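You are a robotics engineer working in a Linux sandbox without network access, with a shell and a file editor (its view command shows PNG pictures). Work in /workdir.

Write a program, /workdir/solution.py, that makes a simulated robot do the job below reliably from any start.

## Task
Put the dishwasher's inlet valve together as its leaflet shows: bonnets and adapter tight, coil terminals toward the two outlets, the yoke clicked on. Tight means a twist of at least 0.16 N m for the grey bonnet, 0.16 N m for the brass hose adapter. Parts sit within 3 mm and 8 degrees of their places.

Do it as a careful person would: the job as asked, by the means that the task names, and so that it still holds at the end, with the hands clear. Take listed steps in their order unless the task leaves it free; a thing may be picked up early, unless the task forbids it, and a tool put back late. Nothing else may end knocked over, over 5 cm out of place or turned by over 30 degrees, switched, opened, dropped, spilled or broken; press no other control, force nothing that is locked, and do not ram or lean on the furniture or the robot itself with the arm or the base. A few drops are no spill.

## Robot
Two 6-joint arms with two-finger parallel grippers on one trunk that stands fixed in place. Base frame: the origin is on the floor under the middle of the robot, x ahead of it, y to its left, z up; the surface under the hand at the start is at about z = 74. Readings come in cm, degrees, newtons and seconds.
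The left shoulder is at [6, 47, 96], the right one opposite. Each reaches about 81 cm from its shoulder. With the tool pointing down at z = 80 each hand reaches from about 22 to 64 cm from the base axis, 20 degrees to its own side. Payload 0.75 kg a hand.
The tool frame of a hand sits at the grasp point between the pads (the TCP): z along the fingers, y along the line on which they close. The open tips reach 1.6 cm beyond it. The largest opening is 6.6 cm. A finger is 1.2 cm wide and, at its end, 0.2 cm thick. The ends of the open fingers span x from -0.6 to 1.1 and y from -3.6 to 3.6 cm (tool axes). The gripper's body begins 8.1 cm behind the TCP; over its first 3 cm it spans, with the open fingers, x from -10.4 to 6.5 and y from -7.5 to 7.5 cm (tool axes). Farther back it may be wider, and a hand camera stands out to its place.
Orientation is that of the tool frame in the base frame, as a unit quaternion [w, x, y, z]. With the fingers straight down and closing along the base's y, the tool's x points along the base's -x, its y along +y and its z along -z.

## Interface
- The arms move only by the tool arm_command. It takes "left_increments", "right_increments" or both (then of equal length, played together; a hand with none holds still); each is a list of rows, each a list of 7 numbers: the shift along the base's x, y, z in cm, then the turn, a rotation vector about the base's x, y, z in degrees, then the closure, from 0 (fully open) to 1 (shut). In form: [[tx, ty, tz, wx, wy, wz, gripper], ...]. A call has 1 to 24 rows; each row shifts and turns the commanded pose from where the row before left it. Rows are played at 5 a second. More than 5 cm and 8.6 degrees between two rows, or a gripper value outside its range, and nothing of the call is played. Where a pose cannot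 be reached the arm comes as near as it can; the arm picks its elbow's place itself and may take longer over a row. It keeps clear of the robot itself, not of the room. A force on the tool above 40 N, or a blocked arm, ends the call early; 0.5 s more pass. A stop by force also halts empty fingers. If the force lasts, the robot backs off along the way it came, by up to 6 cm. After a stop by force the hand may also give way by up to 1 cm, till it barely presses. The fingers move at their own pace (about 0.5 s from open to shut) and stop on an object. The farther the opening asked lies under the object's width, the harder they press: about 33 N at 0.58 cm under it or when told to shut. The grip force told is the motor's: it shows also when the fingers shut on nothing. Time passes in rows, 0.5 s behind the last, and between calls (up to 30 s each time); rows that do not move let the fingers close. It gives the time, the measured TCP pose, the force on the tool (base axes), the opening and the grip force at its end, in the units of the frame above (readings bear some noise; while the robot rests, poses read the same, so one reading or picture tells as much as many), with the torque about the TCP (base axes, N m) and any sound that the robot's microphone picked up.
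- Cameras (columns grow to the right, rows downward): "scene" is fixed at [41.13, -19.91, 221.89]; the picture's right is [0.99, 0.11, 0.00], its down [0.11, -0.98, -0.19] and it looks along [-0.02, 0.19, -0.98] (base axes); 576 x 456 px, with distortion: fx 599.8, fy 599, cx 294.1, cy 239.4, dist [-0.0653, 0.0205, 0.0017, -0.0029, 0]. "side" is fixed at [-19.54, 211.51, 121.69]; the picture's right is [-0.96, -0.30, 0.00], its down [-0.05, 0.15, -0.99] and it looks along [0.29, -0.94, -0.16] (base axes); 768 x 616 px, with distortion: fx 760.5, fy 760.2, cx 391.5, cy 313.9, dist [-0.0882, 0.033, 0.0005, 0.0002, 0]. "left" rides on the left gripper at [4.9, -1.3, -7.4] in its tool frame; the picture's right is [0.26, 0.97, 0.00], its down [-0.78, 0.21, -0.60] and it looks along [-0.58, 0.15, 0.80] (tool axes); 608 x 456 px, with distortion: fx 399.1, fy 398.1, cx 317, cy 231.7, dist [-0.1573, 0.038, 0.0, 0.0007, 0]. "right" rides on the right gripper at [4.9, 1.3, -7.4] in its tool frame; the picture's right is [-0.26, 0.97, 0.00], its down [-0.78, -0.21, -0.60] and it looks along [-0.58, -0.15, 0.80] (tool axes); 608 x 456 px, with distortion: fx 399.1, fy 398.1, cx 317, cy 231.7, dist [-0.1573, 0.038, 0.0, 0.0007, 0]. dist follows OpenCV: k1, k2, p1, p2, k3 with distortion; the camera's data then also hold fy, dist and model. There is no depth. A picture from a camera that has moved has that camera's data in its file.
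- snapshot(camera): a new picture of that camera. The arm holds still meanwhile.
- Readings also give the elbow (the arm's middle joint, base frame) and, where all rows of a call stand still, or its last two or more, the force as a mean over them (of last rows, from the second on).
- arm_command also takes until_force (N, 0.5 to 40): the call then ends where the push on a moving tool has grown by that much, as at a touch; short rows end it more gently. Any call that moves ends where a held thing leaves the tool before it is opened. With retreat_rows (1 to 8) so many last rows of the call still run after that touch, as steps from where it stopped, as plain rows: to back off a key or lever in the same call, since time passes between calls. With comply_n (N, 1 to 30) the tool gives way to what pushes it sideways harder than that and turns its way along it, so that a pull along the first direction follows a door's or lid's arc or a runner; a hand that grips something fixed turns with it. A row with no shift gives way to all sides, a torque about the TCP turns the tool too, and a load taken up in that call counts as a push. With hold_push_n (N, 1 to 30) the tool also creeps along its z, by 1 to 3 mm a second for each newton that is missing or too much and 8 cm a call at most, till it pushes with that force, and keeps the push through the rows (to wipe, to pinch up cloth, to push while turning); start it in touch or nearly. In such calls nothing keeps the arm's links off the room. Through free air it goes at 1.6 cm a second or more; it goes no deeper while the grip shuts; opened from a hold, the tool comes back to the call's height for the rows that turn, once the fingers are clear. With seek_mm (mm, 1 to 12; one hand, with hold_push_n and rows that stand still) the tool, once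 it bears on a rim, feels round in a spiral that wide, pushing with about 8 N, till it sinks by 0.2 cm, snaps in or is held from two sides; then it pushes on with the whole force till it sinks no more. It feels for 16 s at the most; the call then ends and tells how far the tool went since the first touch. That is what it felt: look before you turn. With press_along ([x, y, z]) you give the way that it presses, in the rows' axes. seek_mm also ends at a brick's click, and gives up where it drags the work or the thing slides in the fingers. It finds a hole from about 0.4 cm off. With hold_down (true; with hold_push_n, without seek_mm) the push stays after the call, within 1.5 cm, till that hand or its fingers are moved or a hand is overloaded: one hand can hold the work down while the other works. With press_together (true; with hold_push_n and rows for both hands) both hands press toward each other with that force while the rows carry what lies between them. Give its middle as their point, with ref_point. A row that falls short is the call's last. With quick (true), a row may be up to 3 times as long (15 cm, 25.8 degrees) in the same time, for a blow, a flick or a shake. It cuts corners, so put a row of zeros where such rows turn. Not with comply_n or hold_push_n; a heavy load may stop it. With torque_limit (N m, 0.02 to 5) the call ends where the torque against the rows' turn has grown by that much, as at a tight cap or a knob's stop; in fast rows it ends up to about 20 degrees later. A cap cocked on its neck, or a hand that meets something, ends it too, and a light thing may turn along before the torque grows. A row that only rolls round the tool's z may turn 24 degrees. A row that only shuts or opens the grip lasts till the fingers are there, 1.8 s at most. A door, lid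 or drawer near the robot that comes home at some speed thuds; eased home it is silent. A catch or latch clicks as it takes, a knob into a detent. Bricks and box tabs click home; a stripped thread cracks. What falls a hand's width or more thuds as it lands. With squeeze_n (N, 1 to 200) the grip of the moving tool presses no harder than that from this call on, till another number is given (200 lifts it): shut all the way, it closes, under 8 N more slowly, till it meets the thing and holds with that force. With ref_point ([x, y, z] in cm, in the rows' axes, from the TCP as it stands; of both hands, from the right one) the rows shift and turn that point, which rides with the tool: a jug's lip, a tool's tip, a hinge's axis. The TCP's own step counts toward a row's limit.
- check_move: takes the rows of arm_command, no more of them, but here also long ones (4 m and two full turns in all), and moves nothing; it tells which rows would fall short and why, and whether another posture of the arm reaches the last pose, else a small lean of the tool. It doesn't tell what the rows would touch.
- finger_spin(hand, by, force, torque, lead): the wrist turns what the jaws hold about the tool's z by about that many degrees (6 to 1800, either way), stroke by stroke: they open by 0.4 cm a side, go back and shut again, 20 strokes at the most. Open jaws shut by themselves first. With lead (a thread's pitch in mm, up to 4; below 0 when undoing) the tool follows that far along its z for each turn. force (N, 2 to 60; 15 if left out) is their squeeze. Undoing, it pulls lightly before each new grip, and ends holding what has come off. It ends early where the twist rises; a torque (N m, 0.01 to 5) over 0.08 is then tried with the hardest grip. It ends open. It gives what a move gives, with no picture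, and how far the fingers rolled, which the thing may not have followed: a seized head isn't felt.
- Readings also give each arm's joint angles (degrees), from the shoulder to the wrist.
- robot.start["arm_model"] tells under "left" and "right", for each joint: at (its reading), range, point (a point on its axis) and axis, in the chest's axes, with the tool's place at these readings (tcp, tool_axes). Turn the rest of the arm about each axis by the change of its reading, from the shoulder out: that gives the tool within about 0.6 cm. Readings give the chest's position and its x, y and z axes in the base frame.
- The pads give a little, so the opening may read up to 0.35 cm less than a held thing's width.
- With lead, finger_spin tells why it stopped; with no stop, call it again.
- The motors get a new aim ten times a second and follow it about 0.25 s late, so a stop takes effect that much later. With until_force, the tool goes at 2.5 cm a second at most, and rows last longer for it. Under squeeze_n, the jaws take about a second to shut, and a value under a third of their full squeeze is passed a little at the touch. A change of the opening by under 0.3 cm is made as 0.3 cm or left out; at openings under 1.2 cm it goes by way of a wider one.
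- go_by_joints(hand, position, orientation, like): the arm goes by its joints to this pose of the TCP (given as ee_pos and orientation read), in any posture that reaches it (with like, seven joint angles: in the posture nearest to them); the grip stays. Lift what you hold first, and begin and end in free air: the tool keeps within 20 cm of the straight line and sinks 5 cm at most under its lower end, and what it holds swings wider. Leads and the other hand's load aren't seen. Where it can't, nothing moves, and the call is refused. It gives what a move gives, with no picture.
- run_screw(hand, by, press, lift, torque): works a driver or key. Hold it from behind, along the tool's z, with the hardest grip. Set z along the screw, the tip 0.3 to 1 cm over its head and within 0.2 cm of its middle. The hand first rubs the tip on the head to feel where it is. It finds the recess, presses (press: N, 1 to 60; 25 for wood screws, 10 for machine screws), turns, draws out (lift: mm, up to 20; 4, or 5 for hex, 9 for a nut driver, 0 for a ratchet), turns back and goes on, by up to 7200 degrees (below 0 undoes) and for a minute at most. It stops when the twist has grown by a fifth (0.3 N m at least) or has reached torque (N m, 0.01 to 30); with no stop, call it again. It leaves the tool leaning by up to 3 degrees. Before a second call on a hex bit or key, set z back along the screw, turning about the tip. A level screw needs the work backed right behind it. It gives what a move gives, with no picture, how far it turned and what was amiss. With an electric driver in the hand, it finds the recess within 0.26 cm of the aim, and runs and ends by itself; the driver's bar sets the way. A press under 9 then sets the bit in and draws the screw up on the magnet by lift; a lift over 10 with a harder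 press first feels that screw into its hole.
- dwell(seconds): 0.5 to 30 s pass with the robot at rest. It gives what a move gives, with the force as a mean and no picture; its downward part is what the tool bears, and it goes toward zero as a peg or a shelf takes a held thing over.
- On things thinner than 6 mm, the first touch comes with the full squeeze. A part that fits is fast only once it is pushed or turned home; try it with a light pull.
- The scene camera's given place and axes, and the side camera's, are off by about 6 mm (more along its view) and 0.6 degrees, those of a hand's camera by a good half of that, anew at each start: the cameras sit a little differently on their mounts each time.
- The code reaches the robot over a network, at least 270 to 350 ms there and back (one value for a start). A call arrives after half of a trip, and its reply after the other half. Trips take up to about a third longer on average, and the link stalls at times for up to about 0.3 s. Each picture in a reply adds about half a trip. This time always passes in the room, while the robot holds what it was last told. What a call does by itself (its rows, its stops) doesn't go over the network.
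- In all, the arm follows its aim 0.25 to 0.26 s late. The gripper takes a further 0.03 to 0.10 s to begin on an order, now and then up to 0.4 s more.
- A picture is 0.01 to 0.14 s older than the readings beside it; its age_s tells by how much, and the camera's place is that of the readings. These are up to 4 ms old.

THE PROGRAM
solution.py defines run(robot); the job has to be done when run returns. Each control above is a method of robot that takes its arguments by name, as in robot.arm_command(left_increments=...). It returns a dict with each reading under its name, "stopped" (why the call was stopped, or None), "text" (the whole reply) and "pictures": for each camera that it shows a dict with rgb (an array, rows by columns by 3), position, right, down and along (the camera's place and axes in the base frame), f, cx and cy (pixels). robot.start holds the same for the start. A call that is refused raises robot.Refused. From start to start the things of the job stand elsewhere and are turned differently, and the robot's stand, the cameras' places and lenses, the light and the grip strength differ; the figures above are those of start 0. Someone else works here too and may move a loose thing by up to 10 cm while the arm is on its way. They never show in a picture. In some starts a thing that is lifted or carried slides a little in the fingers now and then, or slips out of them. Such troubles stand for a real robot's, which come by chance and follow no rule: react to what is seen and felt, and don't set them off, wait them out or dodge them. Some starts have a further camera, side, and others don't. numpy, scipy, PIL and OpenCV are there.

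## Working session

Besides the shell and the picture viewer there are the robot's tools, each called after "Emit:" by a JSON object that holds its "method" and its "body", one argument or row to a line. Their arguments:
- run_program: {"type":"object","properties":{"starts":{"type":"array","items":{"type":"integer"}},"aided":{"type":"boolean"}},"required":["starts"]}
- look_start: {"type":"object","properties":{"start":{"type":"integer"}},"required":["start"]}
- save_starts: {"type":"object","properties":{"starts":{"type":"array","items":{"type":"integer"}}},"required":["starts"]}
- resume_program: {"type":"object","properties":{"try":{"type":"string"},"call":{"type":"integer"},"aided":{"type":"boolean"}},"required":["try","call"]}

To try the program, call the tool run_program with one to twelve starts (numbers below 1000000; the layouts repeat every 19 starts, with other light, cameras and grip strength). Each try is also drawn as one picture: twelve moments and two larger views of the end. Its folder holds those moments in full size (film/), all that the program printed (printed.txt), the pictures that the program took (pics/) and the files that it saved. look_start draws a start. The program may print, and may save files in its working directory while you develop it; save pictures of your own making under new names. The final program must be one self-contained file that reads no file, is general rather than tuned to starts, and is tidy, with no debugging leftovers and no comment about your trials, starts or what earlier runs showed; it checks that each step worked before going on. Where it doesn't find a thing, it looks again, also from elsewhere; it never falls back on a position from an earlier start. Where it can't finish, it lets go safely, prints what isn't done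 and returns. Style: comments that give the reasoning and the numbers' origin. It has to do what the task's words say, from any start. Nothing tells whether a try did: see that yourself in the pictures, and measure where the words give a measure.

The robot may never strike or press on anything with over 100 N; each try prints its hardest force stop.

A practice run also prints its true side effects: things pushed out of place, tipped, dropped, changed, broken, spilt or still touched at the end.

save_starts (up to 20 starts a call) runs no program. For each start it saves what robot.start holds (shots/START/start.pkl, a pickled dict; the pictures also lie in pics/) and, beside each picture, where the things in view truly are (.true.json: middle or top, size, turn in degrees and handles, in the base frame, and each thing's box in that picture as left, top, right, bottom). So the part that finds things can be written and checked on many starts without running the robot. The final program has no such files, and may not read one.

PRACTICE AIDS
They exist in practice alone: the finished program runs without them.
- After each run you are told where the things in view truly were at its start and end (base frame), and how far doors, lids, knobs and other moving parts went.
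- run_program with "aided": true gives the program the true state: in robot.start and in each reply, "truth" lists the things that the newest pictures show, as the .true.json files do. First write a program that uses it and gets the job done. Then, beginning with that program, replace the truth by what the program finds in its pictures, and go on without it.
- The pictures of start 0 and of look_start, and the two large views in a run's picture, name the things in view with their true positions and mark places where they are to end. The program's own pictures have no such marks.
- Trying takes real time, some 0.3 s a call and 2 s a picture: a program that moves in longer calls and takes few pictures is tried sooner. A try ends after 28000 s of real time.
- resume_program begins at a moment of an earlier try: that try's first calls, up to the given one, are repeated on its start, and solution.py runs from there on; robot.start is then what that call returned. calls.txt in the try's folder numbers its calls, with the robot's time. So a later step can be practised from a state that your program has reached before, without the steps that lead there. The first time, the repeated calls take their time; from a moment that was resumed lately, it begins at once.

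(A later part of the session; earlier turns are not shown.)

```bash
cd /workdir; cat src/h_find.py
```

```text
# ----------------------------------------------------------------------------
# Finding things
# ----------------------------------------------------------------------------
CELL = 0.25
PLAN = np.moveaxis(np.mgrid[17:80:CELL, -38:48:CELL, TABLE:TABLE + 1], 0, -1)[:, :, 0]  # what the hands can reach


def covered(picture, solids):
    """Which pixels some solids cover; they are given as (shape, place in the camera's frame)."""
    mask = np.zeros(picture.rgb.shape[:2], np.uint8)
    for shape, place in solids:
        for hull in shape.hulls:
            local = apply(place, hull)
            local = local[local[:, 2] > 0.7 * np.linalg.norm(local[:, :2], axis=1)]
            if len(local):
                cv2.fillConvexPoly(mask, cv2.convexHull(picture.project(local).astype(np.int32)), 1)
    return mask


def grown(mask, pixels):
    return cv2.dilate(mask, np.ones((2 * pixels + 1,) * 2)) > 0


def leaflet_place(shots):
    """The middle of the leaflet's foot line, which is a long step from the grey table to white card; or None."""
    steps, counts = np.zeros((2, *PLAN.shape[:2]), np.float32)
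    for shot in shots:
        seen = shot.sees(PLAN)
        level = np.log(shot.picture.sample(cv2.blur(shot.picture.rgb, (3, 3)).min(2), shot.pixels(PLAN)) + 5.0)
        both = seen[4:] & seen[:-4]
        steps[2:-2] += both * np.clip((level[4:] - level[:-4]) / 0.3, -1, 1)
        counts[2:-2] += both
    # The edge of the robot's own dark platform makes such a step too, but the leaflet stands behind the parts.
    steps *= (PLAN[..., 0] > LEAFLET_NEAREST) / np.maximum(counts, 1)
    best, place = 0.5, None
    for yaw in np.arange(-30, 30.1, 1.0):
        along = np.arange(-LEAFLET_WIDTH / 2, LEAFLET_WIDTH / 2, CELL)[:, None] * toward(yaw + 90)[:2] / CELL
        line = np.zeros((len(along) + 1,) * 2, np.float32)
        line[tuple(np.round(along + len(along) // 2).astype(int).T)] = 1 / len(along)
        scores = cv2.filter2D(steps, -1, line, borderType=cv2.BORDER_CONSTANT)
        if scores.max() > best:
            # The white face begins about 6 mm behind the card's lower edge.
            best, place = scores.max(), pose(PLAN.reshape(-1, 3)[scores.argmax()], rot(yaw * Z)) @ shift(-0.6)
    return place


class Search:
    """The search for one lost thing in one picture."""

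    def __init__(self, bench, shot, thing):
        self.shot, self.picture, self.kind = shot, shot.picture, thing.kind
        self.others = shot.in_front(bench.solids() + bench.leaflets)
        self.riders = [(other.shape, other.local) for other in bench.things if other.parent is thing]
        self.free = ~grown(covered(self.picture, self.others), 5)
        self.painted = self.picture.painted(self.kind.colour) & self.free
        self.grey = self.picture.painted(GREY)
        self.edges = self.picture.any_edge * self.free
        self.askew = np.sqrt(bench.belief.spread(shot, None).diagonal()[3:].max())  # how far the camera may be off

    def in_front(self, place):
        return self.others + [(shape, place @ local) for shape, local in self.riders]

    def spots(self):
        """Where there are edges in the thing's colour with plain table around them, as (how clearly, point)."""
        points = PLAN + 1.5 * Z
        pixels = self.shot.pixels(points)
        seen = self.shot.faces(points) & self.picture.inside(pixels)
        own, others = (self.picture.sample(self.edges * mask, pixels) * seen / np.float32(255)
                       for mask in (self.painted, ~self.painted))
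        scale = min(self.kind.radius, 0.8 * self.kind.size) / CELL
        blobs = cv2.GaussianBlur(own, (0, 0), 0.55 * scale) - cv2.GaussianBlur(own + others / 2, (0, 0), 1.5 * scale)
        peaks = seen & (blobs > 0.06) & (blobs == cv2.dilate(blobs, np.ones((2 * int(scale) + 1,) * 2)))
        return list(zip(blobs[peaks], points[peaks]))

    def guesses(self, spot):
        """Places near a spot where the outline fits well: the best of each rest, and the best in other turns."""
        shot, kind, back = self.shot, self.kind, inv(self.shot.camera)
        per_cm, pixel = self.picture.focal[0] / norm(apply(back, spot)), shot.pixels(spot)
        stride = int(kind.radius * per_cm / 35) + 1
        reach = int((1.0 + 0.3 * kind.radius) * per_cm / stride)
        found = {}
        for number, (rest, _) in enumerate(kind.rests):
            height = apply(rest, kind.middle)[2]
            for yaw in np.arange(0, 360 / len(kind.spins) if abs(rest[2, 2]) > 0.99 else 360, 7.5):
                stance = shift(z=-height) @ turn(yaw * Z) @ rest
                place = back @ pose(shot.on_level(pixel, TABLE + height)) @ stance
                _, _, pixels, normals, weights = self.picture.outline(kind.shape, place, self.in_front(place))
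                if len(pixels) < 12:
                    continue
                scores = self.picture.best_shifts(pixels, normals, weights, reach, stride)
                moved = (np.array(np.unravel_index(scores.argmax(), scores.shape))[::-1] - reach) * stride
                if scores.max() > found.get((number, yaw // 90), (0,))[0]:
                    found[number, yaw // 90] = (scores.max(), number,
                                                pose(shot.on_level(pixel + moved, TABLE + height)) @ stance)
        ranked = sorted(found.values(), key=lambda guess: -guess[0])
        return [place for rank, (score, number, place) in enumerate(ranked) if score > ranked[0][0] - 0.15
                and sum(other[1] == number for other in ranked[:rank]) < 1 + 2 * (number == 0 or rank < 3)]

    def fit(self, place):
        axes = adjoint(inv(place) @ pose(apply(place, self.kind.middle)))
        sigma = np.array([0.15, 0.15, 0, 0, 0, 4]) + self.askew * np.array([0.05, 0.05, 0.3, 1, 1, 0])
        place = inv(self.shot.camera) @ place
        return match(self.picture, self.kind.shape, place, axes @ np.diag(sigma ** 2) @ axes.T, self.in_front(place))

    def rate(self, place):
        """How well a place is borne out (0 to 1), and by how many points of the outline.

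        The outline has to lie on edges, hold the thing's colour and have plain grey table around it.
        """
        seen = self.fit(place)
        mask = covered(self.picture, [(self.kind.shape, seen.place)])
        around = self.free & grown(mask, 12) & ~grown(mask, 4)
        colour = np.sum(self.painted & (mask > 0)) / (mask.sum() + 1)
        clutter, foreign = (each[around].sum() / (around.sum() + 1) for each in (self.edges / 255, ~self.grey))
        doubt = max(clutter - 0.3, 0) + 0.5 * np.clip(foreign - 0.2, 0, 0.5)
        return seen.support * min(colour / 0.5, 1) - doubt, seen.points


def likeliest(guesses, searches):
    """The guess that some pictures bear out best: (mean rating, place)."""
    best = (-np.inf, 0, None)
    for place in guesses:
        ratings, points = np.transpose([search.rate(place) for search in searches])
        # Each point on an edge speaks for a guess and each one off against it; a slight edge to the upright one.
        evidence = np.sum((ratings - 0.4) * points) + (place[2, 2] > 0.9) * 0.04 * points.sum()
        if evidence > best[0]:
            best = (evidence, np.average(ratings, weights=points + 1), place)
    return best[1:]


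# Directions spread evenly over a ball, along a spiral that advances by the golden angle.
BALL = np.array([np.sqrt(1 - z * z) * toward(137.508 * k) + z * Z for k, z in enumerate(np.linspace(-1, 1, 200))])


@functools.lru_cache(maxsize=None)
def sketches(kind):
    """For each direction of BALL, 48 points of the outline seen from there: (place from the middle, tangent)."""
    rows = []
    for eye in kind.middle + 20 * BALL:
        points, tangents, weights = kind.shape.edges(eye)
        sums = np.cumsum(weights * ~kind.shape.hides(eye, points))
        chosen = np.searchsorted(sums, np.linspace(0.01, 0.99, 48) * sums[-1])
        rows.append(np.c_[points - kind.middle, tangents][chosen])
    return np.array(rows)


class ValveSearch:
    """The search in one picture for a part that has fallen on the valve, where it may lie anyhow."""

    def __init__(self, bench, shot, thing):
        self.shot, self.picture, self.kind = shot, shot.picture, thing.kind
        self.others = shot.in_front(bench.solids(thing))
        self.free = ~grown(covered(self.picture, self.others[:1]), 5)
        self.painted = self.picture.painted(self.kind.colour) & self.free
        known = np.zeros_like(self.picture.edge_maps())
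        for shape, place in self.others[1:]:
            _, _, pixels, normals, _ = self.picture.outline(shape, place, self.others)
            u, v = pixels.astype(int).T
            known[(direction_bins(normals) + [[-1], [0], [1]]) % 8, v, u] = 1
        strange = [(edges > 180) & self.free & ~grown(mask, 5) for edges, mask in zip(self.picture.edge_maps(), known)]
        self.gaps = [cv2.distanceTransform(np.uint8(~edges), cv2.DIST_L2, 3) for edges in strange]

    def indices(self, points):
        """Rows and columns of points in the camera's frame."""
        pixels = self.picture.project(points).astype(int)
        return pixels[..., 1].clip(0, self.picture.height - 1), pixels[..., 0].clip(0, self.picture.width - 1)

    def colour_around(self, points):
        return cv2.blur(np.float32(self.painted), (25, 25))[self.indices(apply(inv(self.shot.camera), points))]

    @functools.lru_cache(maxsize=3)
    def nearness(self, blur):
        """For each direction, how much nearer each pixel is to an edge that no known thing explains than others are."""
        maps = [np.exp(-gaps / np.float32(blur)) for gaps in self.gaps]
        return np.array([each - 0.7 * cv2.blur(each, (45, 45)) for each in maps])

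    def merits(self, turns, middles, blur):
        """A quick rating of many poses, by strange edges within about `blur` pixels of the outline and by colour."""
        back = inv(self.shot.camera)
        turns, middles = back[:3, :3] @ turns, apply(back, middles)[:, None]
        sketch = sketches(self.kind)[np.argmin((middles @ turns)[:, 0] @ BALL.T, 1)]
        points, tangents = (sketch[..., k:k + 3] @ turns.swapaxes(1, 2) for k in (0, 3))
        bins = direction_bins(np.cross(middles + points, tangents))
        return (self.nearness(blur)[(bins, *self.indices(middles + points))].mean(1)
                + 0.3 * self.painted[self.indices(middles + 0.7 * points[:, ::3])].mean(1))

    def fit(self, place, cov):
        return match(self.picture, self.kind.shape, inv(self.shot.camera) @ place, cov, self.others)

    def rate(self, place):
        """How well a place is borne out (0 to 1), and by how many points of the outline."""
        seen = self.fit(place, np.diag(np.square([0.02, 0.02, 0.02, 0.5, 0.5, 0.5])))
        points = self.picture.outline(self.kind.shape, seen.place, self.others)[1]
        colour = self.painted[self.indices(apply(seen.place, 0.8 * points + 0.2 * self.kind.middle))]
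        return seen.support * min(colour.sum() / (len(colour) + 1) / 0.4, 1), seen.points


def lodged_guesses(bench, kind, searches):
    """Poses on the valve that some pictures suggest. Many random ones climb uphill, and ever fewer are kept."""
    random = np.random.default_rng(0)
    middles = apply(bench.body.pose, random.uniform((-9, -7, 0.5), (9, 10, 11), (30000, 3)))
    gaps = np.min([shape.distance(apply(inv(place), middles)) for shape, place in bench.solids()], 0)
    colour = np.mean([search.colour_around(middles) for search in searches], 0)
    odds = (gaps > 0) * (gaps < kind.radius) * (colour ** 3 + 1e-4)
    middles = random.choice(middles, 60000, p=odds / odds.sum()) + random.normal(0, 0.25, (60000, 3))
    turns = Rotation.from_quat(random.normal(size=(60000, 4))).as_matrix()[:, None]
    middles = middles[:, None]
    for count, blur in ((2000, 8), (1000, 8), (500, 5), (250, 5), (120, 3), (60, 3), (60, 2), (60, 2)):
        merits = np.concatenate([sum(search.merits(*batch, blur) for search in searches) for batch in zip(
            np.array_split(turns.reshape(-1, 3, 3), 30), np.array_split(middles.reshape(-1, 3), 30))])
        merits = merits.reshape(len(turns), -1)
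        kept = np.argsort(-merits.max(1))[:count]
        turns, middles = (each[kept, merits[kept].argmax(1), None] for each in (turns, middles))
        steps = random.normal(0, blur, (count, 20, 6)) * (np.arange(20) > 0)[:, None]
        tilts = Rotation.from_rotvec(steps[..., 3:].reshape(-1, 3) * 1.3, degrees=True).as_matrix()
        turns, middles = tilts.reshape(-1, 20, 3, 3) @ turns, middles + 0.035 * steps[..., :3]
    guesses = []
    for turned, middle in zip(turns[:, 0], middles[:, 0]):
        place = pose(middle, turned) @ pose(-kind.middle)
        if all(np.abs(apply(inv(other) @ place @ spin, kind.points[::9]) - kind.points[::9]).max() > 0.8
               for other in guesses for spin in kind.spins):
            guesses.append(place)
    return guesses[:10]


def on_plate(kind, place, rest):
    """The pose nearest to a given one in which a part would have one of its rests on the body's plate."""
    up = max((rest[2, :3] @ spin[:3, :3] for spin in kind.spins), key=lambda up: up @ place[2, :3])
    middle = (*apply(place, kind.middle)[:2], TABLE + PLATE_TOP + apply(rest, kind.middle)[2])
    return pose(middle, swing(place[:3, :3] @ up, Z) @ place[:3, :3]) @ pose(-kind.middle)


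def settled(place, searches, sigma=(0.15, 0.15, 0.15, 5, 5, 5)):
    """A rough place, fitted to one picture after the other; `sigma` is its doubt in the base's axes."""
    axes = adjoint(inv(place) @ pose(apply(place, searches[0].kind.middle)))
    for scale in (1, 0.4):
        cov = axes @ np.diag(np.square(np.multiply(scale, sigma))) @ axes.T
        for search in searches:
            seen = search.fit(place, cov)
            place, cov = search.shot.camera @ seen.place, inv(inv(cov) + seen.information / 10)
    return place


class Finder:
    def __init__(self, bench):
        self.bench = bench
        self.sides = []  # (point, direction) of the views so far

    def shoot(self, point, distance, arm=None):
        """A picture of a point, from another side than the last ones."""
        arm = arm or self.bench.carrier or self.bench.nearest_arm(point)
        self.bench.park(busy=arm)
        earlier = [side for other, side in self.sides[-12:] if norm(other - point) < 6]
        self.sides.append((point, self.bench.face(arm, point, distance, earlier)))
        return Shot(arm)

    def sweep(self, start, distance):
        """Yields pictures till all that the hands can reach has been in view, working outward from a point."""
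        cells = PLAN[20:-30:12, 28:-16:12].reshape(-1, 3) + Z
        while len(cells):
            first = np.linalg.norm(cells - start, axis=1).argmin()
            target = cells[np.linalg.norm(cells - cells[first], axis=1) < 0.4 * distance].mean(0)
            cells = np.delete(cells, first, 0)
            try:
                shot = self.shoot(target, distance)
            except NoWay:
                continue
            near = np.linalg.norm(cells - shot.camera[:3, 3], axis=1) < 1.35 * distance
            cells = cells[~(near & shot.sees(cells, margin=25) & shot.sees(cells + 2 * Z) & shot.sees(cells - Z))]
            yield shot

    def candidates(self, thing, shots, witnesses=()):
        """Yields (guesses, the searches that bear the best of them out, that one) for the spots in some pictures."""
        searches = [Search(self.bench, shot, thing) for shot in [*shots, *witnesses]]
        spots = [(clarity, spot, search) for search in searches[:len(shots)] for clarity, spot in search.spots()]
        for _, spot, search in sorted(spots, key=lambda row: -row[0])[:8 + 2 * len(shots)]:
            guesses = search.guesses(spot)
            rating, place = likeliest(guesses, [search])
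            if rating > 0.42:
                # Pictures agree on a place only once the arms are calibrated.
                points = apply(place, thing.kind.points[::4])
                panel = [search] + [other for other in searches if other is not search and search.askew < 1
                                    and other.shot.faces(points).all()
                                    and other.shot.sees(points, self.bench.solids()).mean() > 0.9][:3]
                rating, place = likeliest(guesses, panel)
                if rating > 0.42:
                    yield guesses, panel, place

    def confirm(self, thing, guesses, panel, place):
        """Looks closely at a candidate, from up to three sides. Returns its place if it is borne out, else None."""
        for look in range(3):
            middle = apply(place, thing.kind.middle)
            panel.append(Search(self.bench, self.shoot(middle, 15 + thing.kind.radius), thing))
            guesses += panel[-1].guesses(middle)
            rating, place = likeliest(guesses, panel)
            closely = panel[-1].rate(place)[0]
            if rating < 0.36 or closely < 0.25:
                return None
            # From one side, a stray edge or two may pass for a fallen part.
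            if rating > 0.47 and closely > 0.38 and place[2, 2] > 0.9:
                return place
        return place if rating > 0.42 else None

    def find(self, thing, shots, witnesses=()):
        """Finds a lost thing in some pictures and makes sure of it. True if that worked."""
        for guesses, panel, place in self.candidates(thing, shots, witnesses):
            with contextlib.suppress(NoWay):
                if (place := self.confirm(thing, guesses, panel, place)) is not None:
                    thing.put(place, 1.0)
                    for search in panel[::-1]:
                        seen = search.fit(place)
                        if seen.support > thing.kind.least_support:
                            self.bench.belief.update(thing, search.shot, seen.place, seen.information)
                    return True
        return False

    def search_table(self, thing, distance):
        """Looks for a lost thing where it was, then farther and farther around. True if it is found."""
        shots = []
        for shot in self.sweep(thing.middle, distance):
            if self.find(thing, [shot], shots[-3:]):
                return True
            shots = [*shots[-3:], shot]
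        return False

    def search_valve(self, part, seat):
        """Looks from three sides for a lost part in, on or beside the valve. True if it is found."""
        bench, body, kind = self.bench, self.bench.body, part.kind
        if part is body or not kind.grips:
            return False
        shots = [self.shoot(apply(body.pose, (0, 1.5, 4)), 23) for _ in range(3)]
        for shot in shots:
            bench.expect(shot, body)
        searches = [ValveSearch(bench, shot, part) for shot in shots]
        rough = lodged_guesses(bench, kind, searches)
        guesses = [settled(on_plate(kind, place, rest), searches, (0.3, 0.3, 0.03, 1, 1, 8))
                   for place in rough[:4] for rest, _ in kind.rests]
        if kind is seat.kind:
            rough += [body.pose @ shift(*seat.at, height) for height in (seat.free, seat.home)]
        guesses += [settled(place, searches) for place in rough]
        # It has to rest on something, and within nothing.
        rating, place = likeliest([place for place in guesses if -0.25 < bench.gap(apply(place, kind.points)) < 0.4
                                   and apply(place, kind.points)[:, 2].min() > TABLE - 0.2], searches)
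        if rating < 0.5:  # the valve's own edges lend up to about 0.4 to a part that isn't there
            return self.find(part, shots)
        part.lodge(body, inv(body.pose) @ place)
        return True

    def search(self, thing, seat):
        """Looks for a lost thing: first where it is likeliest, then everywhere, then all over from closer by."""
        return (self.bench.by_valve(thing) and self.search_valve(thing, seat) or self.search_table(thing, 27)
                or self.search_valve(thing, seat) or self.search_table(thing, 20))

    def calibrate(self, body):
        """Views the body from all sides with each hand, which gives the arms' errors. Returns the pictures."""
        bench, belief, prior, sightings, shots = self.bench, self.bench.belief, self.bench.belief.cov.copy(), [], []
        for arm, distance in itertools.product(bench.arms.values(), (27, 25, 23, 21, 20, 19, 18)):
            shot = self.shoot(body.middle, distance, arm)
            if not any(other.arm is arm for other in shots):
                # The fingers tell how the camera sits on the hand.
                seen = match(shot.picture, finger_shape(shot.width), inv(arm.camera.local),
                             belief.spread(arm.tool, arm.camera))
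                sightings.append((arm.tool, arm.camera, seen.place, seen.information))
                belief.update(*sightings[-1])
            shots.append(shot)
            seen = bench.measure(shot, body, np.zeros(6))
            if seen.support > 0.55:
                sightings.append((body, shot, seen.place, seen.information))
                belief.update(*sightings[-1])
        # The first updates were linearised far from the truth, so all are made again from where they ended.
        for _ in range(3):
            belief.cov = prior.copy()
            for sighting in sightings:
                belief.update(*sighting)
        if len(sightings) < len(shots) or max(belief.surprise(*sighting) for sighting in sightings) > 6:
            raise Trouble("the views of the valve body don't agree")
        return shots

    def survey(self):
        """Finds the body, calibrates the arms on it, and finds the leaflet and the parts."""
        bench, body = self.bench, self.bench.body
        for arm in bench.arms.values():
            arm.go_by_joints(arm.tool.joints_for(parking(arm)))
        shots = list(self.sweep(np.array([30, 40, TABLE]), 30))
        place = next((search.shot.camera @ search.fit(place).place
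                      for _, (search,), place in self.candidates(body, shots) if search.rate(place)[0] > 0.55), None)
        if place is None:
            raise Trouble("the valve body is nowhere to be seen")
        body.put(shift(*place[:2, 3], TABLE) @ turn(heading(place[:3, 0]) * Z), 5.0)
        shots += self.calibrate(body)
        place = leaflet_place(shots)
        if place is None:
            raise Trouble("the leaflet is nowhere to be seen")
        # The next bench's leaflet stands to the right of this one, a little farther back.
        bench.leaflets = [(leaflet_shape(LEAFLET_WIDTH), place),
                          (leaflet_shape(60), pose(place[:3, 3] + (2, -30 - LEAFLET_WIDTH / 2, 0)))]
        for thing in bench.things:
            if thing.lost:
                self.find(thing, shots)
```

```bash
cd /workdir; cat src/i_plan.py
```

```text
# ----------------------------------------------------------------------------
# Choosing grasps and places to set things down. Costs count about as degrees
# of the hand's tilt do; what can't be done costs infinitely much.
# ----------------------------------------------------------------------------
GAP = 1.2  # the open fingers are this much wider than the part
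PLUMB_REACH = (31.0, 55.0)  # from a shoulder, with the fingers straight down and the elbow well bent
FOOTPRINT = np.array([(-6.2, -4.8), (6.2, 7.4)])  # of the body with its outlets
VIEW = np.array([-0.58, 0, 0.8])  # of the hand cameras, in the tool's axes
COMPASS = np.array([turn(angle * Z) for angle in range(0, 360, 15)])
HAND_CORNERS = np.array([(x, y, high[2]) for low, high in HAND_BOXES for x in (low[0], high[0])
                         for y in (low[1], high[1])])


class Grasps:
    """All the ways to take one kind of part, as tool poses in the part's frame (but for its like turns)."""

    def __init__(self, kind):
        rows = []
        for number, (point, axis, width) in enumerate([*kind.grips, *kind.pinches]):
            closing, pinch = np.eye(4) if axis is None else pose(rotation=swing(Y, axis)), number >= len(kind.grips)
            flips = (0, 180) if pinch or len(kind.spins) == 1 else (0,)
            hand = np.r_[hand_points(width + 0.3), hand_points(width + GAP)]
            for depth, pitch, flip in itertools.product((0.6, 0.35, 0.1), range(-180, 180, 15), flips):
                # What is to be screwed is held on the roll axis; the rest in the middle of the fingertips.
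                across = 0.05 if kind.screws and pitch == 0 else 0.33
                tool = pose(point) @ closing @ turn(pitch * Y) @ DOWN @ turn(flip * Z) @ shift(-across, 0, depth - TIP)
                if kind.shape.distance(apply(tool, hand)).min() > 0.03:
                    fits = number == 0 and abs(pitch) <= kind.slant and tip_height(tool, width) > kind.sunk
                    rows.append((tool, width, fits, pinch, 40 * (0.6 - depth) + 4 * number + 100 * pinch))
        self.tools, self.widths, self.fits, self.pinches, self.costs = map(np.array, zip(*rows))


grasps_of = functools.lru_cache(maxsize=None)(Grasps)


def tip_height(tools, widths):
    """The z of the opened fingers' lowest corner."""
    up = tools[..., 2, :]
    return (up[..., 3] + TIP * up[..., 2] + np.minimum(-0.12 * up[..., 0], 0.86 * up[..., 0])
            - np.abs(up[..., 1]) * ((widths + GAP) / 2 + 0.23))


def hand_path(tool, width):
    """Points all over a hand as it comes straight down to a pose."""
    points = apply(tool, hand_points(round(float(width), 1)))
    return np.concatenate([points + height * Z for height in (0, 0.8, 1.8, 3)])


def pose_cost(arm, tools, widths, rise=6.0):
    """How awkward each of a stack of tool poses is; infinite where the arm or the table rules it out."""
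    joints = arm.tool.joints_for(tools)
    room = np.minimum(joint_room(joints), joint_room(arm.tool.joints_for(shift(z=rise) @ tools)))
    up, tips = tools[..., 2, :], tip_height(tools, widths)
    body = up[..., 3] + (up[..., :3] @ HAND_CORNERS.T).min(-1)
    tilt = np.degrees(np.arccos(np.clip(-up[..., 2], -1, 1)))
    # The pads turn a part that they don't meet squarely, so the closing axis should be level.
    # A camera that looks nearly level can't tell how far off things are.
    cost = (tilt + 150 * np.abs(up[..., 1]) + 100 * (0.6 + up[..., :3] @ VIEW).clip(min=0)
            + 150 / (room.clip(min=0) + 2) + 0.04 * np.abs(joints[..., 5]) + 0.1 * np.abs(joints[..., 3]))
    return np.where((room > 1.5) & (tips > TABLE + 0.1) & (body > TABLE + 0.6) & (tilt < 60), cost, np.inf)


def beside_body(places, points):
    """How far each point is from the body's footprint, for each of a stack of its poses."""
    local = (points[:, :2] - places[..., None, :2, 3]) @ places[..., :2, :2]
    return np.linalg.norm(local - local.clip(*FOOTPRINT), axis=-1)


def revisits(part, places):
    """How often a part has already lain much as in each of a stack of poses, to no avail."""
    axes = [2] if part.kind.round else [0, 2]
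    return sum((np.linalg.norm(places[..., :2, 3] - haunt[:2, 3], axis=-1) < 4)
               & (np.sum(places[..., :3, axes] * haunt[:3, axes], -2).min(-1) > 0.75) for haunt in part.haunts)


def first(option):
    return option[0]


class Planner:
    def __init__(self, bench):
        self.bench, self.body = bench, bench.body
        self.reserved = np.zeros((0, 4, 4))  # poses of the body's footprint that are to be kept free
        self.overlooked = []  # things that are taken to be out of the way
        self.setbacks = 0     # since the last step that was done
        self.random = np.random.default_rng(0)
        # The table is convex, so it is there wherever things stood around.
        self.table = ConvexHull(np.vstack([apply(thing.pose, thing.kind.points)[:, :2] for thing in bench.present]))

    def on_table(self, points):
        """How far within the known table each point lies."""
        return -(points[..., :2] @ self.table.equations[:, :2].T + self.table.equations[:, 2]).max(-1)

    def screw_room(self, arm, places):
        """For a pose of the body, or a stack, how far its three threads are within where a hand can screw."""
        axes = (places @ np.transpose([(*at, 0, 1) for at in (INLET, *SEATS)])).swapaxes(-1, -2)[..., :3]
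        reach = np.linalg.norm((axes - arm.shoulder)[..., :2], axis=-1)
        # The camera mount swings 11.5 cm wide of the axis, 15.5 cm over the table.
        aloft = self.bench.frontier(axes.reshape(-1, 3) + (11.5, 0, 15.5)).reshape(reach.shape) - 1
        return np.min([reach - PLUMB_REACH[0], PLUMB_REACH[1] - reach, aloft], axis=(0, -1))

    @property
    def worker(self):
        """The arm that does the screwing."""
        return max(self.bench.arms.values(), key=lambda arm: self.screw_room(arm, self.body.pose))

    @property
    def body_is_handy(self):
        return self.screw_room(self.worker, self.body.pose) > 0

    def shuffled(self, costs):
        """What has failed again and again is better tried another way."""
        return costs + self.random.uniform(0, 15 * max(self.setbacks - 1, 0), costs.shape)

    def hand_fits(self, tool, width, part, margin):
        """Whether the open hand can come straight down to a pose without touching anything but the part."""
        return self.bench.gap(hand_path(tool, width), [part, *self.overlooked]) > margin

    def pick_options(self, arm, part, cornered=False):
        """The least cost of each grasp, and a function that gives one's cheapest clear turn: (cost, tool in part).

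        A `cornered` part may also be pinched, and the fingers may brush past what is beside it.
        """
        grasps = grasps_of(part.kind)
        tools = part.kind.spins[:, None] @ grasps.tools
        costs = self.shuffled(pose_cost(arm, part.pose @ tools, grasps.widths) + grasps.costs)
        costs[:, grasps.pinches & (not cornered)] = np.inf

        @functools.lru_cache(maxsize=None)
        def best(index):
            width = grasps.widths[index] + GAP
            for margin, extra in ((0.8, 0), (0.2, 25), (-0.05, 200))[:2 + cornered]:
                for spin, in cheapest(costs[:, index]):
                    tool = part.pose @ tools[spin, index]
                    raised = apply(inv(part.pose) @ shift(z=1.5) @ tool, hand_points(round(float(width), 1)))
                    if part.shape.distance(raised).min() > 0.2 and self.hand_fits(tool, width, part, margin):
                        return costs[spin, index] + extra, tools[spin, index]
            return np.inf, None

        return costs.min(0), best

    def fit_option(self, arm, seat, part, grasp, width):
        """The best way to bring a part, held by a grasp, into its seat: (cost, its turn in the body)."""
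        if seat.kind.screws and (angle_between(grasp[:3, 2], -Z) > 5 or norm(grasp[:2, 3]) > 0.45):
            return np.inf, None
        tools = self.body.pose @ shift(*seat.at, seat.free) @ part.kind.spins @ grasp
        costs = pose_cost(arm, tools, width, seat.gates[0] - seat.free + STROKE)
        if seat.kind.screws:
            # Screwing starts at the far end of the hand's roll.
            costs += np.where(arm is self.worker, 0.5 * np.abs(arm.tool.joints_for(tools)[:, 5] + 150), np.inf)
        for margin, extra in ((0.6, 0), (0.1, 10)):
            for spin, in cheapest(costs):
                # The fingertips may come to rest on a rim a little early.
                if self.hand_fits(shift(z=0.3) @ tools[spin], width + GAP, part, margin):
                    return costs[spin] + extra, part.kind.spins[spin]
        return np.inf, None

    def elbow_room(self, spots, part):
        """How far each spot on the table is from all else."""
        points = np.c_[spots, np.full(len(spots), TABLE + 0.25)]
        others = [(thing.shape, thing.pose) for thing in self.bench.present if thing is not part]
        return np.min([self.bench.frontier(points) - 3, *beside_body(self.reserved, points) - 2,
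                       *(shape.distance(apply(inv(place), points + height * Z))
                         for shape, place in others for height in (0, 1))], 0)

    def spots(self, part):
        """Free spots on the table, and the cost of working from each."""
        spots = PLAN[::8, ::8, :2].reshape(-1, 2)
        spots = spots[self.on_table(spots) > 1]
        room = self.elbow_room(spots, part) - part.kind.radius
        reach = np.linalg.norm(spots - self.worker.shoulder[:2], axis=1)
        beyond = (reach - PLUMB_REACH[1] + 1).clip(min=0)
        costs = (40 * (beyond > 0) + 15 * beyond + 5 * (PLUMB_REACH[0] + 3 - reach).clip(min=0)
                 + 12 * (5 - room).clip(min=0) + 0.7 * np.linalg.norm(spots - part.middle[:2], axis=1))
        return spots[room > 0.7], costs[room > 0.7]

    def righting_cost(self, part, rests, moves, exactly=False):
        """How awkward it is to take a fallen part, in each of a stack of poses, with a hand that can turn it up.

        `exactly` also minds the things around, for a single pose.
        """
        side = rests[..., :3, :3] @ part.kind.next_up(moves)
        headings = np.round(np.degrees(np.arctan2(side[..., 1], side[..., 0])) / 15).astype(int) % 24
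        slanted = COMPASS[headings] @ turn(45 * Y) @ DOWN @ shift(z=-TIP)
        slanted[..., :3, 3] += (rests @ (*part.kind.middle, 1))[..., :3] + 0.5 * Z
        tools = [slanted, slanted @ turn(180 * Z)]
        return np.min([pose_cost(arm, tool, 2.0) + (np.inf if exactly and not self.hand_fits(tool, 5, part, 0.6) else 0)
                       for arm in self.bench.arms.values() for tool in tools], 0).clip(max=250)

    def place_option(self, arm, part, grasp, width, spots, spot_costs, as_held=False):
        """The most useful way to set down a part held by a grasp: (cost, pose to let go in, pose it comes to rest in).

        `as_held` leaves its tilt as it is, so that it may topple.
        """
        kind, stances = part.kind, []
        rests = [(kind.standing(pose(rotation=part.pose[:3, :3])), 0)] if as_held else kind.rests
        for (rest, moves), spin in itertools.product(rests, kind.spins[::max(len(kind.spins) // 2, 1)]):
            rest = rest @ spin
            for lean in {0} if moves else {0, kind.lean, -kind.lean}:
                stance = kind.standing(turn(lean * (rest @ grasp)[:3, 1]) @ pose(rotation=rest[:3, :3]))
                # Where the fingertips would touch the table first, the part falls the last few millimetres.
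                fall = max(0.1 - tip_height(stance @ grasp, width), 0)
                if as_held or (stance @ grasp)[2, 2] < -0.5 and abs((stance @ grasp)[2, 1]) < 0.2 and fall < 0.6:
                    stances.append((shift(z=fall) @ stance, rest, abs(lean) + 100 * fall, moves))
        reach = np.linalg.norm(spots - arm.shoulder[:2], axis=1)
        near = np.flatnonzero(reach < 72)
        near = near[np.argsort(spot_costs[near] + 2 * reach[near].clip(min=55))][:60]
        if not stances or not len(near):
            return np.inf, None, None
        frames = np.array([shift(*spot, TABLE) for spot in spots[near]])[:, None] @ COMPASS
        costs = np.array([pose_cost(arm, shift(z=0.2) @ frames @ stance @ grasp, width, 4.0) + cost
                          + spot_costs[near, None] + 100 * revisits(part, frames @ rest)
                          + (300 * moves + self.righting_cost(part, frames @ rest, moves) if moves else 0)
                          for stance, rest, cost, moves in stances])
        choice = (np.inf, None, None)
        for index, spot, yaw in cheapest(costs, 300):
            cost, moves = costs[index, spot, yaw], stances[index][3]
            stance, rest = (frames[spot, yaw] @ each for each in stances[index][:2])
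            if cost < choice[0] and self.hand_fits(stance @ grasp, width + GAP, part, 0.8):
                if moves:
                    cost += self.righting_cost(part, rest, moves, True) - self.righting_cost(part, rest, moves)
                choice = min(choice, (cost, stance, rest), key=first)
        return choice

    def direct(self, parts, seat):
        """The best grasp from which one of the parts goes straight into the seat: (cost, arm, part, grasp, width)."""
        choice, grasps = (np.inf,), grasps_of(seat.kind)
        for arm, part in itertools.product(self.bench.arms.values(), parts):
            bounds, best = self.pick_options(arm, part)
            for index, in cheapest(np.where(grasps.fits, bounds, np.inf)):
                if bounds[index] < choice[0]:
                    cost = self.fit_option(arm, seat, part, grasps.tools[index], grasps.widths[index])[0]
                    if cost + bounds[index] < choice[0] and cost + best(index)[0] < choice[0]:
                        choice = (cost + best(index)[0], arm, part, best(index)[1], grasps.widths[index])
        return choice

    def relay(self, parts, cornered=False):
        """The best grasp for moving one of the parts to a handier place or onto its foot; returns as `direct`."""
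        choice = (np.inf,)
        for part in parts:
            grasps, spots = grasps_of(part.kind), self.spots(part)
            for arm in self.bench.arms.values():
                bounds, best = self.pick_options(arm, part, cornered)
                for index, in cheapest(bounds):
                    if bounds[index] < choice[0] and best(index)[0] < choice[0]:
                        cost = self.place_option(arm, part, grasps.tools[index], grasps.widths[index], *spots)[0]
                        if cost + best(index)[0] < choice[0]:
                            choice = (cost + best(index)[0], arm, part, best(index)[1], grasps.widths[index])
        return choice

    def unblock(self, part):
        """The best grasp for moving something away from a part that no hand can get at; returns as `direct`."""
        loose = [thing for thing in self.bench.present
                 if thing.parent is None and thing.kind.grips and thing not in (part, self.body)]
        self.overlooked = loose
        choice = self.relay([part])
        self.overlooked, self.reserved = [], pose(part.middle)[None]
        if choice[0] < np.inf:
            points = hand_path(part.pose @ choice[3], choice[4] + GAP)
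            loose.sort(key=lambda thing: thing.shape.distance(apply(inv(thing.pose), points)).min())
            for thing in loose[:3]:
                if (choice := self.relay([thing]))[0] < np.inf:
                    break
        return choice

    def next_grasp(self, parts, seat):
        """The grasp that best gets one of the parts on its way to a seat; returns as `direct`."""
        if (choice := self.direct([part for part in parts if part.kind is seat.kind], seat))[0] < np.inf:
            return choice
        for part in parts:
            part.haunts.append(part.pose)
        if (choice := self.relay(parts, self.setbacks > 3))[0] < np.inf:
            return choice
        if (choice := self.unblock(parts[0]))[0] < np.inf:
            return choice
        return self.relay(parts, True)

    def body_move(self, handle):
        """The cheapest way to slide the body to where it can be worked on, gripping it by `handle`.

        Returns the arm, the grasp on the handle, its width, the body's poses on the way, and the parts in the way.
        """
        start, pivot = self.body.pose, pose(apply(self.body.pose, (*INLET, 0)))
        moves = np.array([(x, y, 0, 0, 0, yaw) for x in np.arange(-21, 22, 1.5) for y in np.arange(-21, 22, 1.5)
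                          for yaw in range(-90, 91, 15)])
        ends = pivot @ np.array([step(move) for move in moves]) @ inv(pivot) @ start
        room = np.max([self.screw_room(arm, ends) for arm in self.bench.arms.values()], 0)
        corners = np.array([(x, y, 0, 1) for x in FOOTPRINT[:, 0] for y in FOOTPRINT[:, 1]])
        corners = (ends @ corners.T).swapaxes(1, 2)[..., :3]
        overhang = -self.on_table(corners).min(1)
        fit = (room > 1) & (overhang < 2) & (self.bench.frontier(corners.reshape(-1, 3)).reshape(-1, 4).min(1) > 2)
        moves, room, overhang = moves[fit], room[fit], overhang[fit]
        paths = np.reshape([step(share * move) for move in moves for share in np.linspace(0.15, 1, 6)], (-1, 6, 4, 4))
        paths = pivot @ paths @ inv(pivot) @ start
        costs = (np.linalg.norm(moves[:, :2], axis=1) + 0.1 * np.abs(moves[:, 5])
                 + 8 * (3.5 - room).clip(min=0) + 4 * overhang.clip(min=0))
        blocked = {}
        for thing in self.bench.present:
            if thing.parent is None and thing is not self.body:
                gaps = beside_body(paths, apply(thing.pose, thing.kind.points[::5])).min(2)
                blocked[thing] = (gaps.min(1) < 0.5) | (gaps[:, -1] < 1.5)
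                # Only the job's own parts may be moved out of the way.
                costs += np.where(blocked[thing], 30 if thing.kind.grips else np.inf, 3 * (3 - gaps[:, -1]).clip(min=0))
        grasps, holds = grasps_of(handle.kind), []
        for arm in self.bench.arms.values():
            bounds, best = self.pick_options(arm, handle)
            holds += [(*best(index), arm, grasps.widths[index]) for index, in cheapest(bounds, 25)]
        holds = sorted((hold for hold in holds if hold[1] is not None), key=first)
        for index, in cheapest(self.shuffled(costs)):
            for _, grasp, arm, width in holds:
                tools = paths[index] @ inv(start) @ handle.pose @ grasp
                if np.isfinite(pose_cost(arm, tools, width)).all() and all(
                        self.bench.frontier(apply(tool, HAND_POINTS)).min() > 1 for tool in tools):
                    return arm, grasp, width, paths[index], [thing for thing in blocked if blocked[thing][index]]
        raise NoWay("there is no place to work on the valve body")
```

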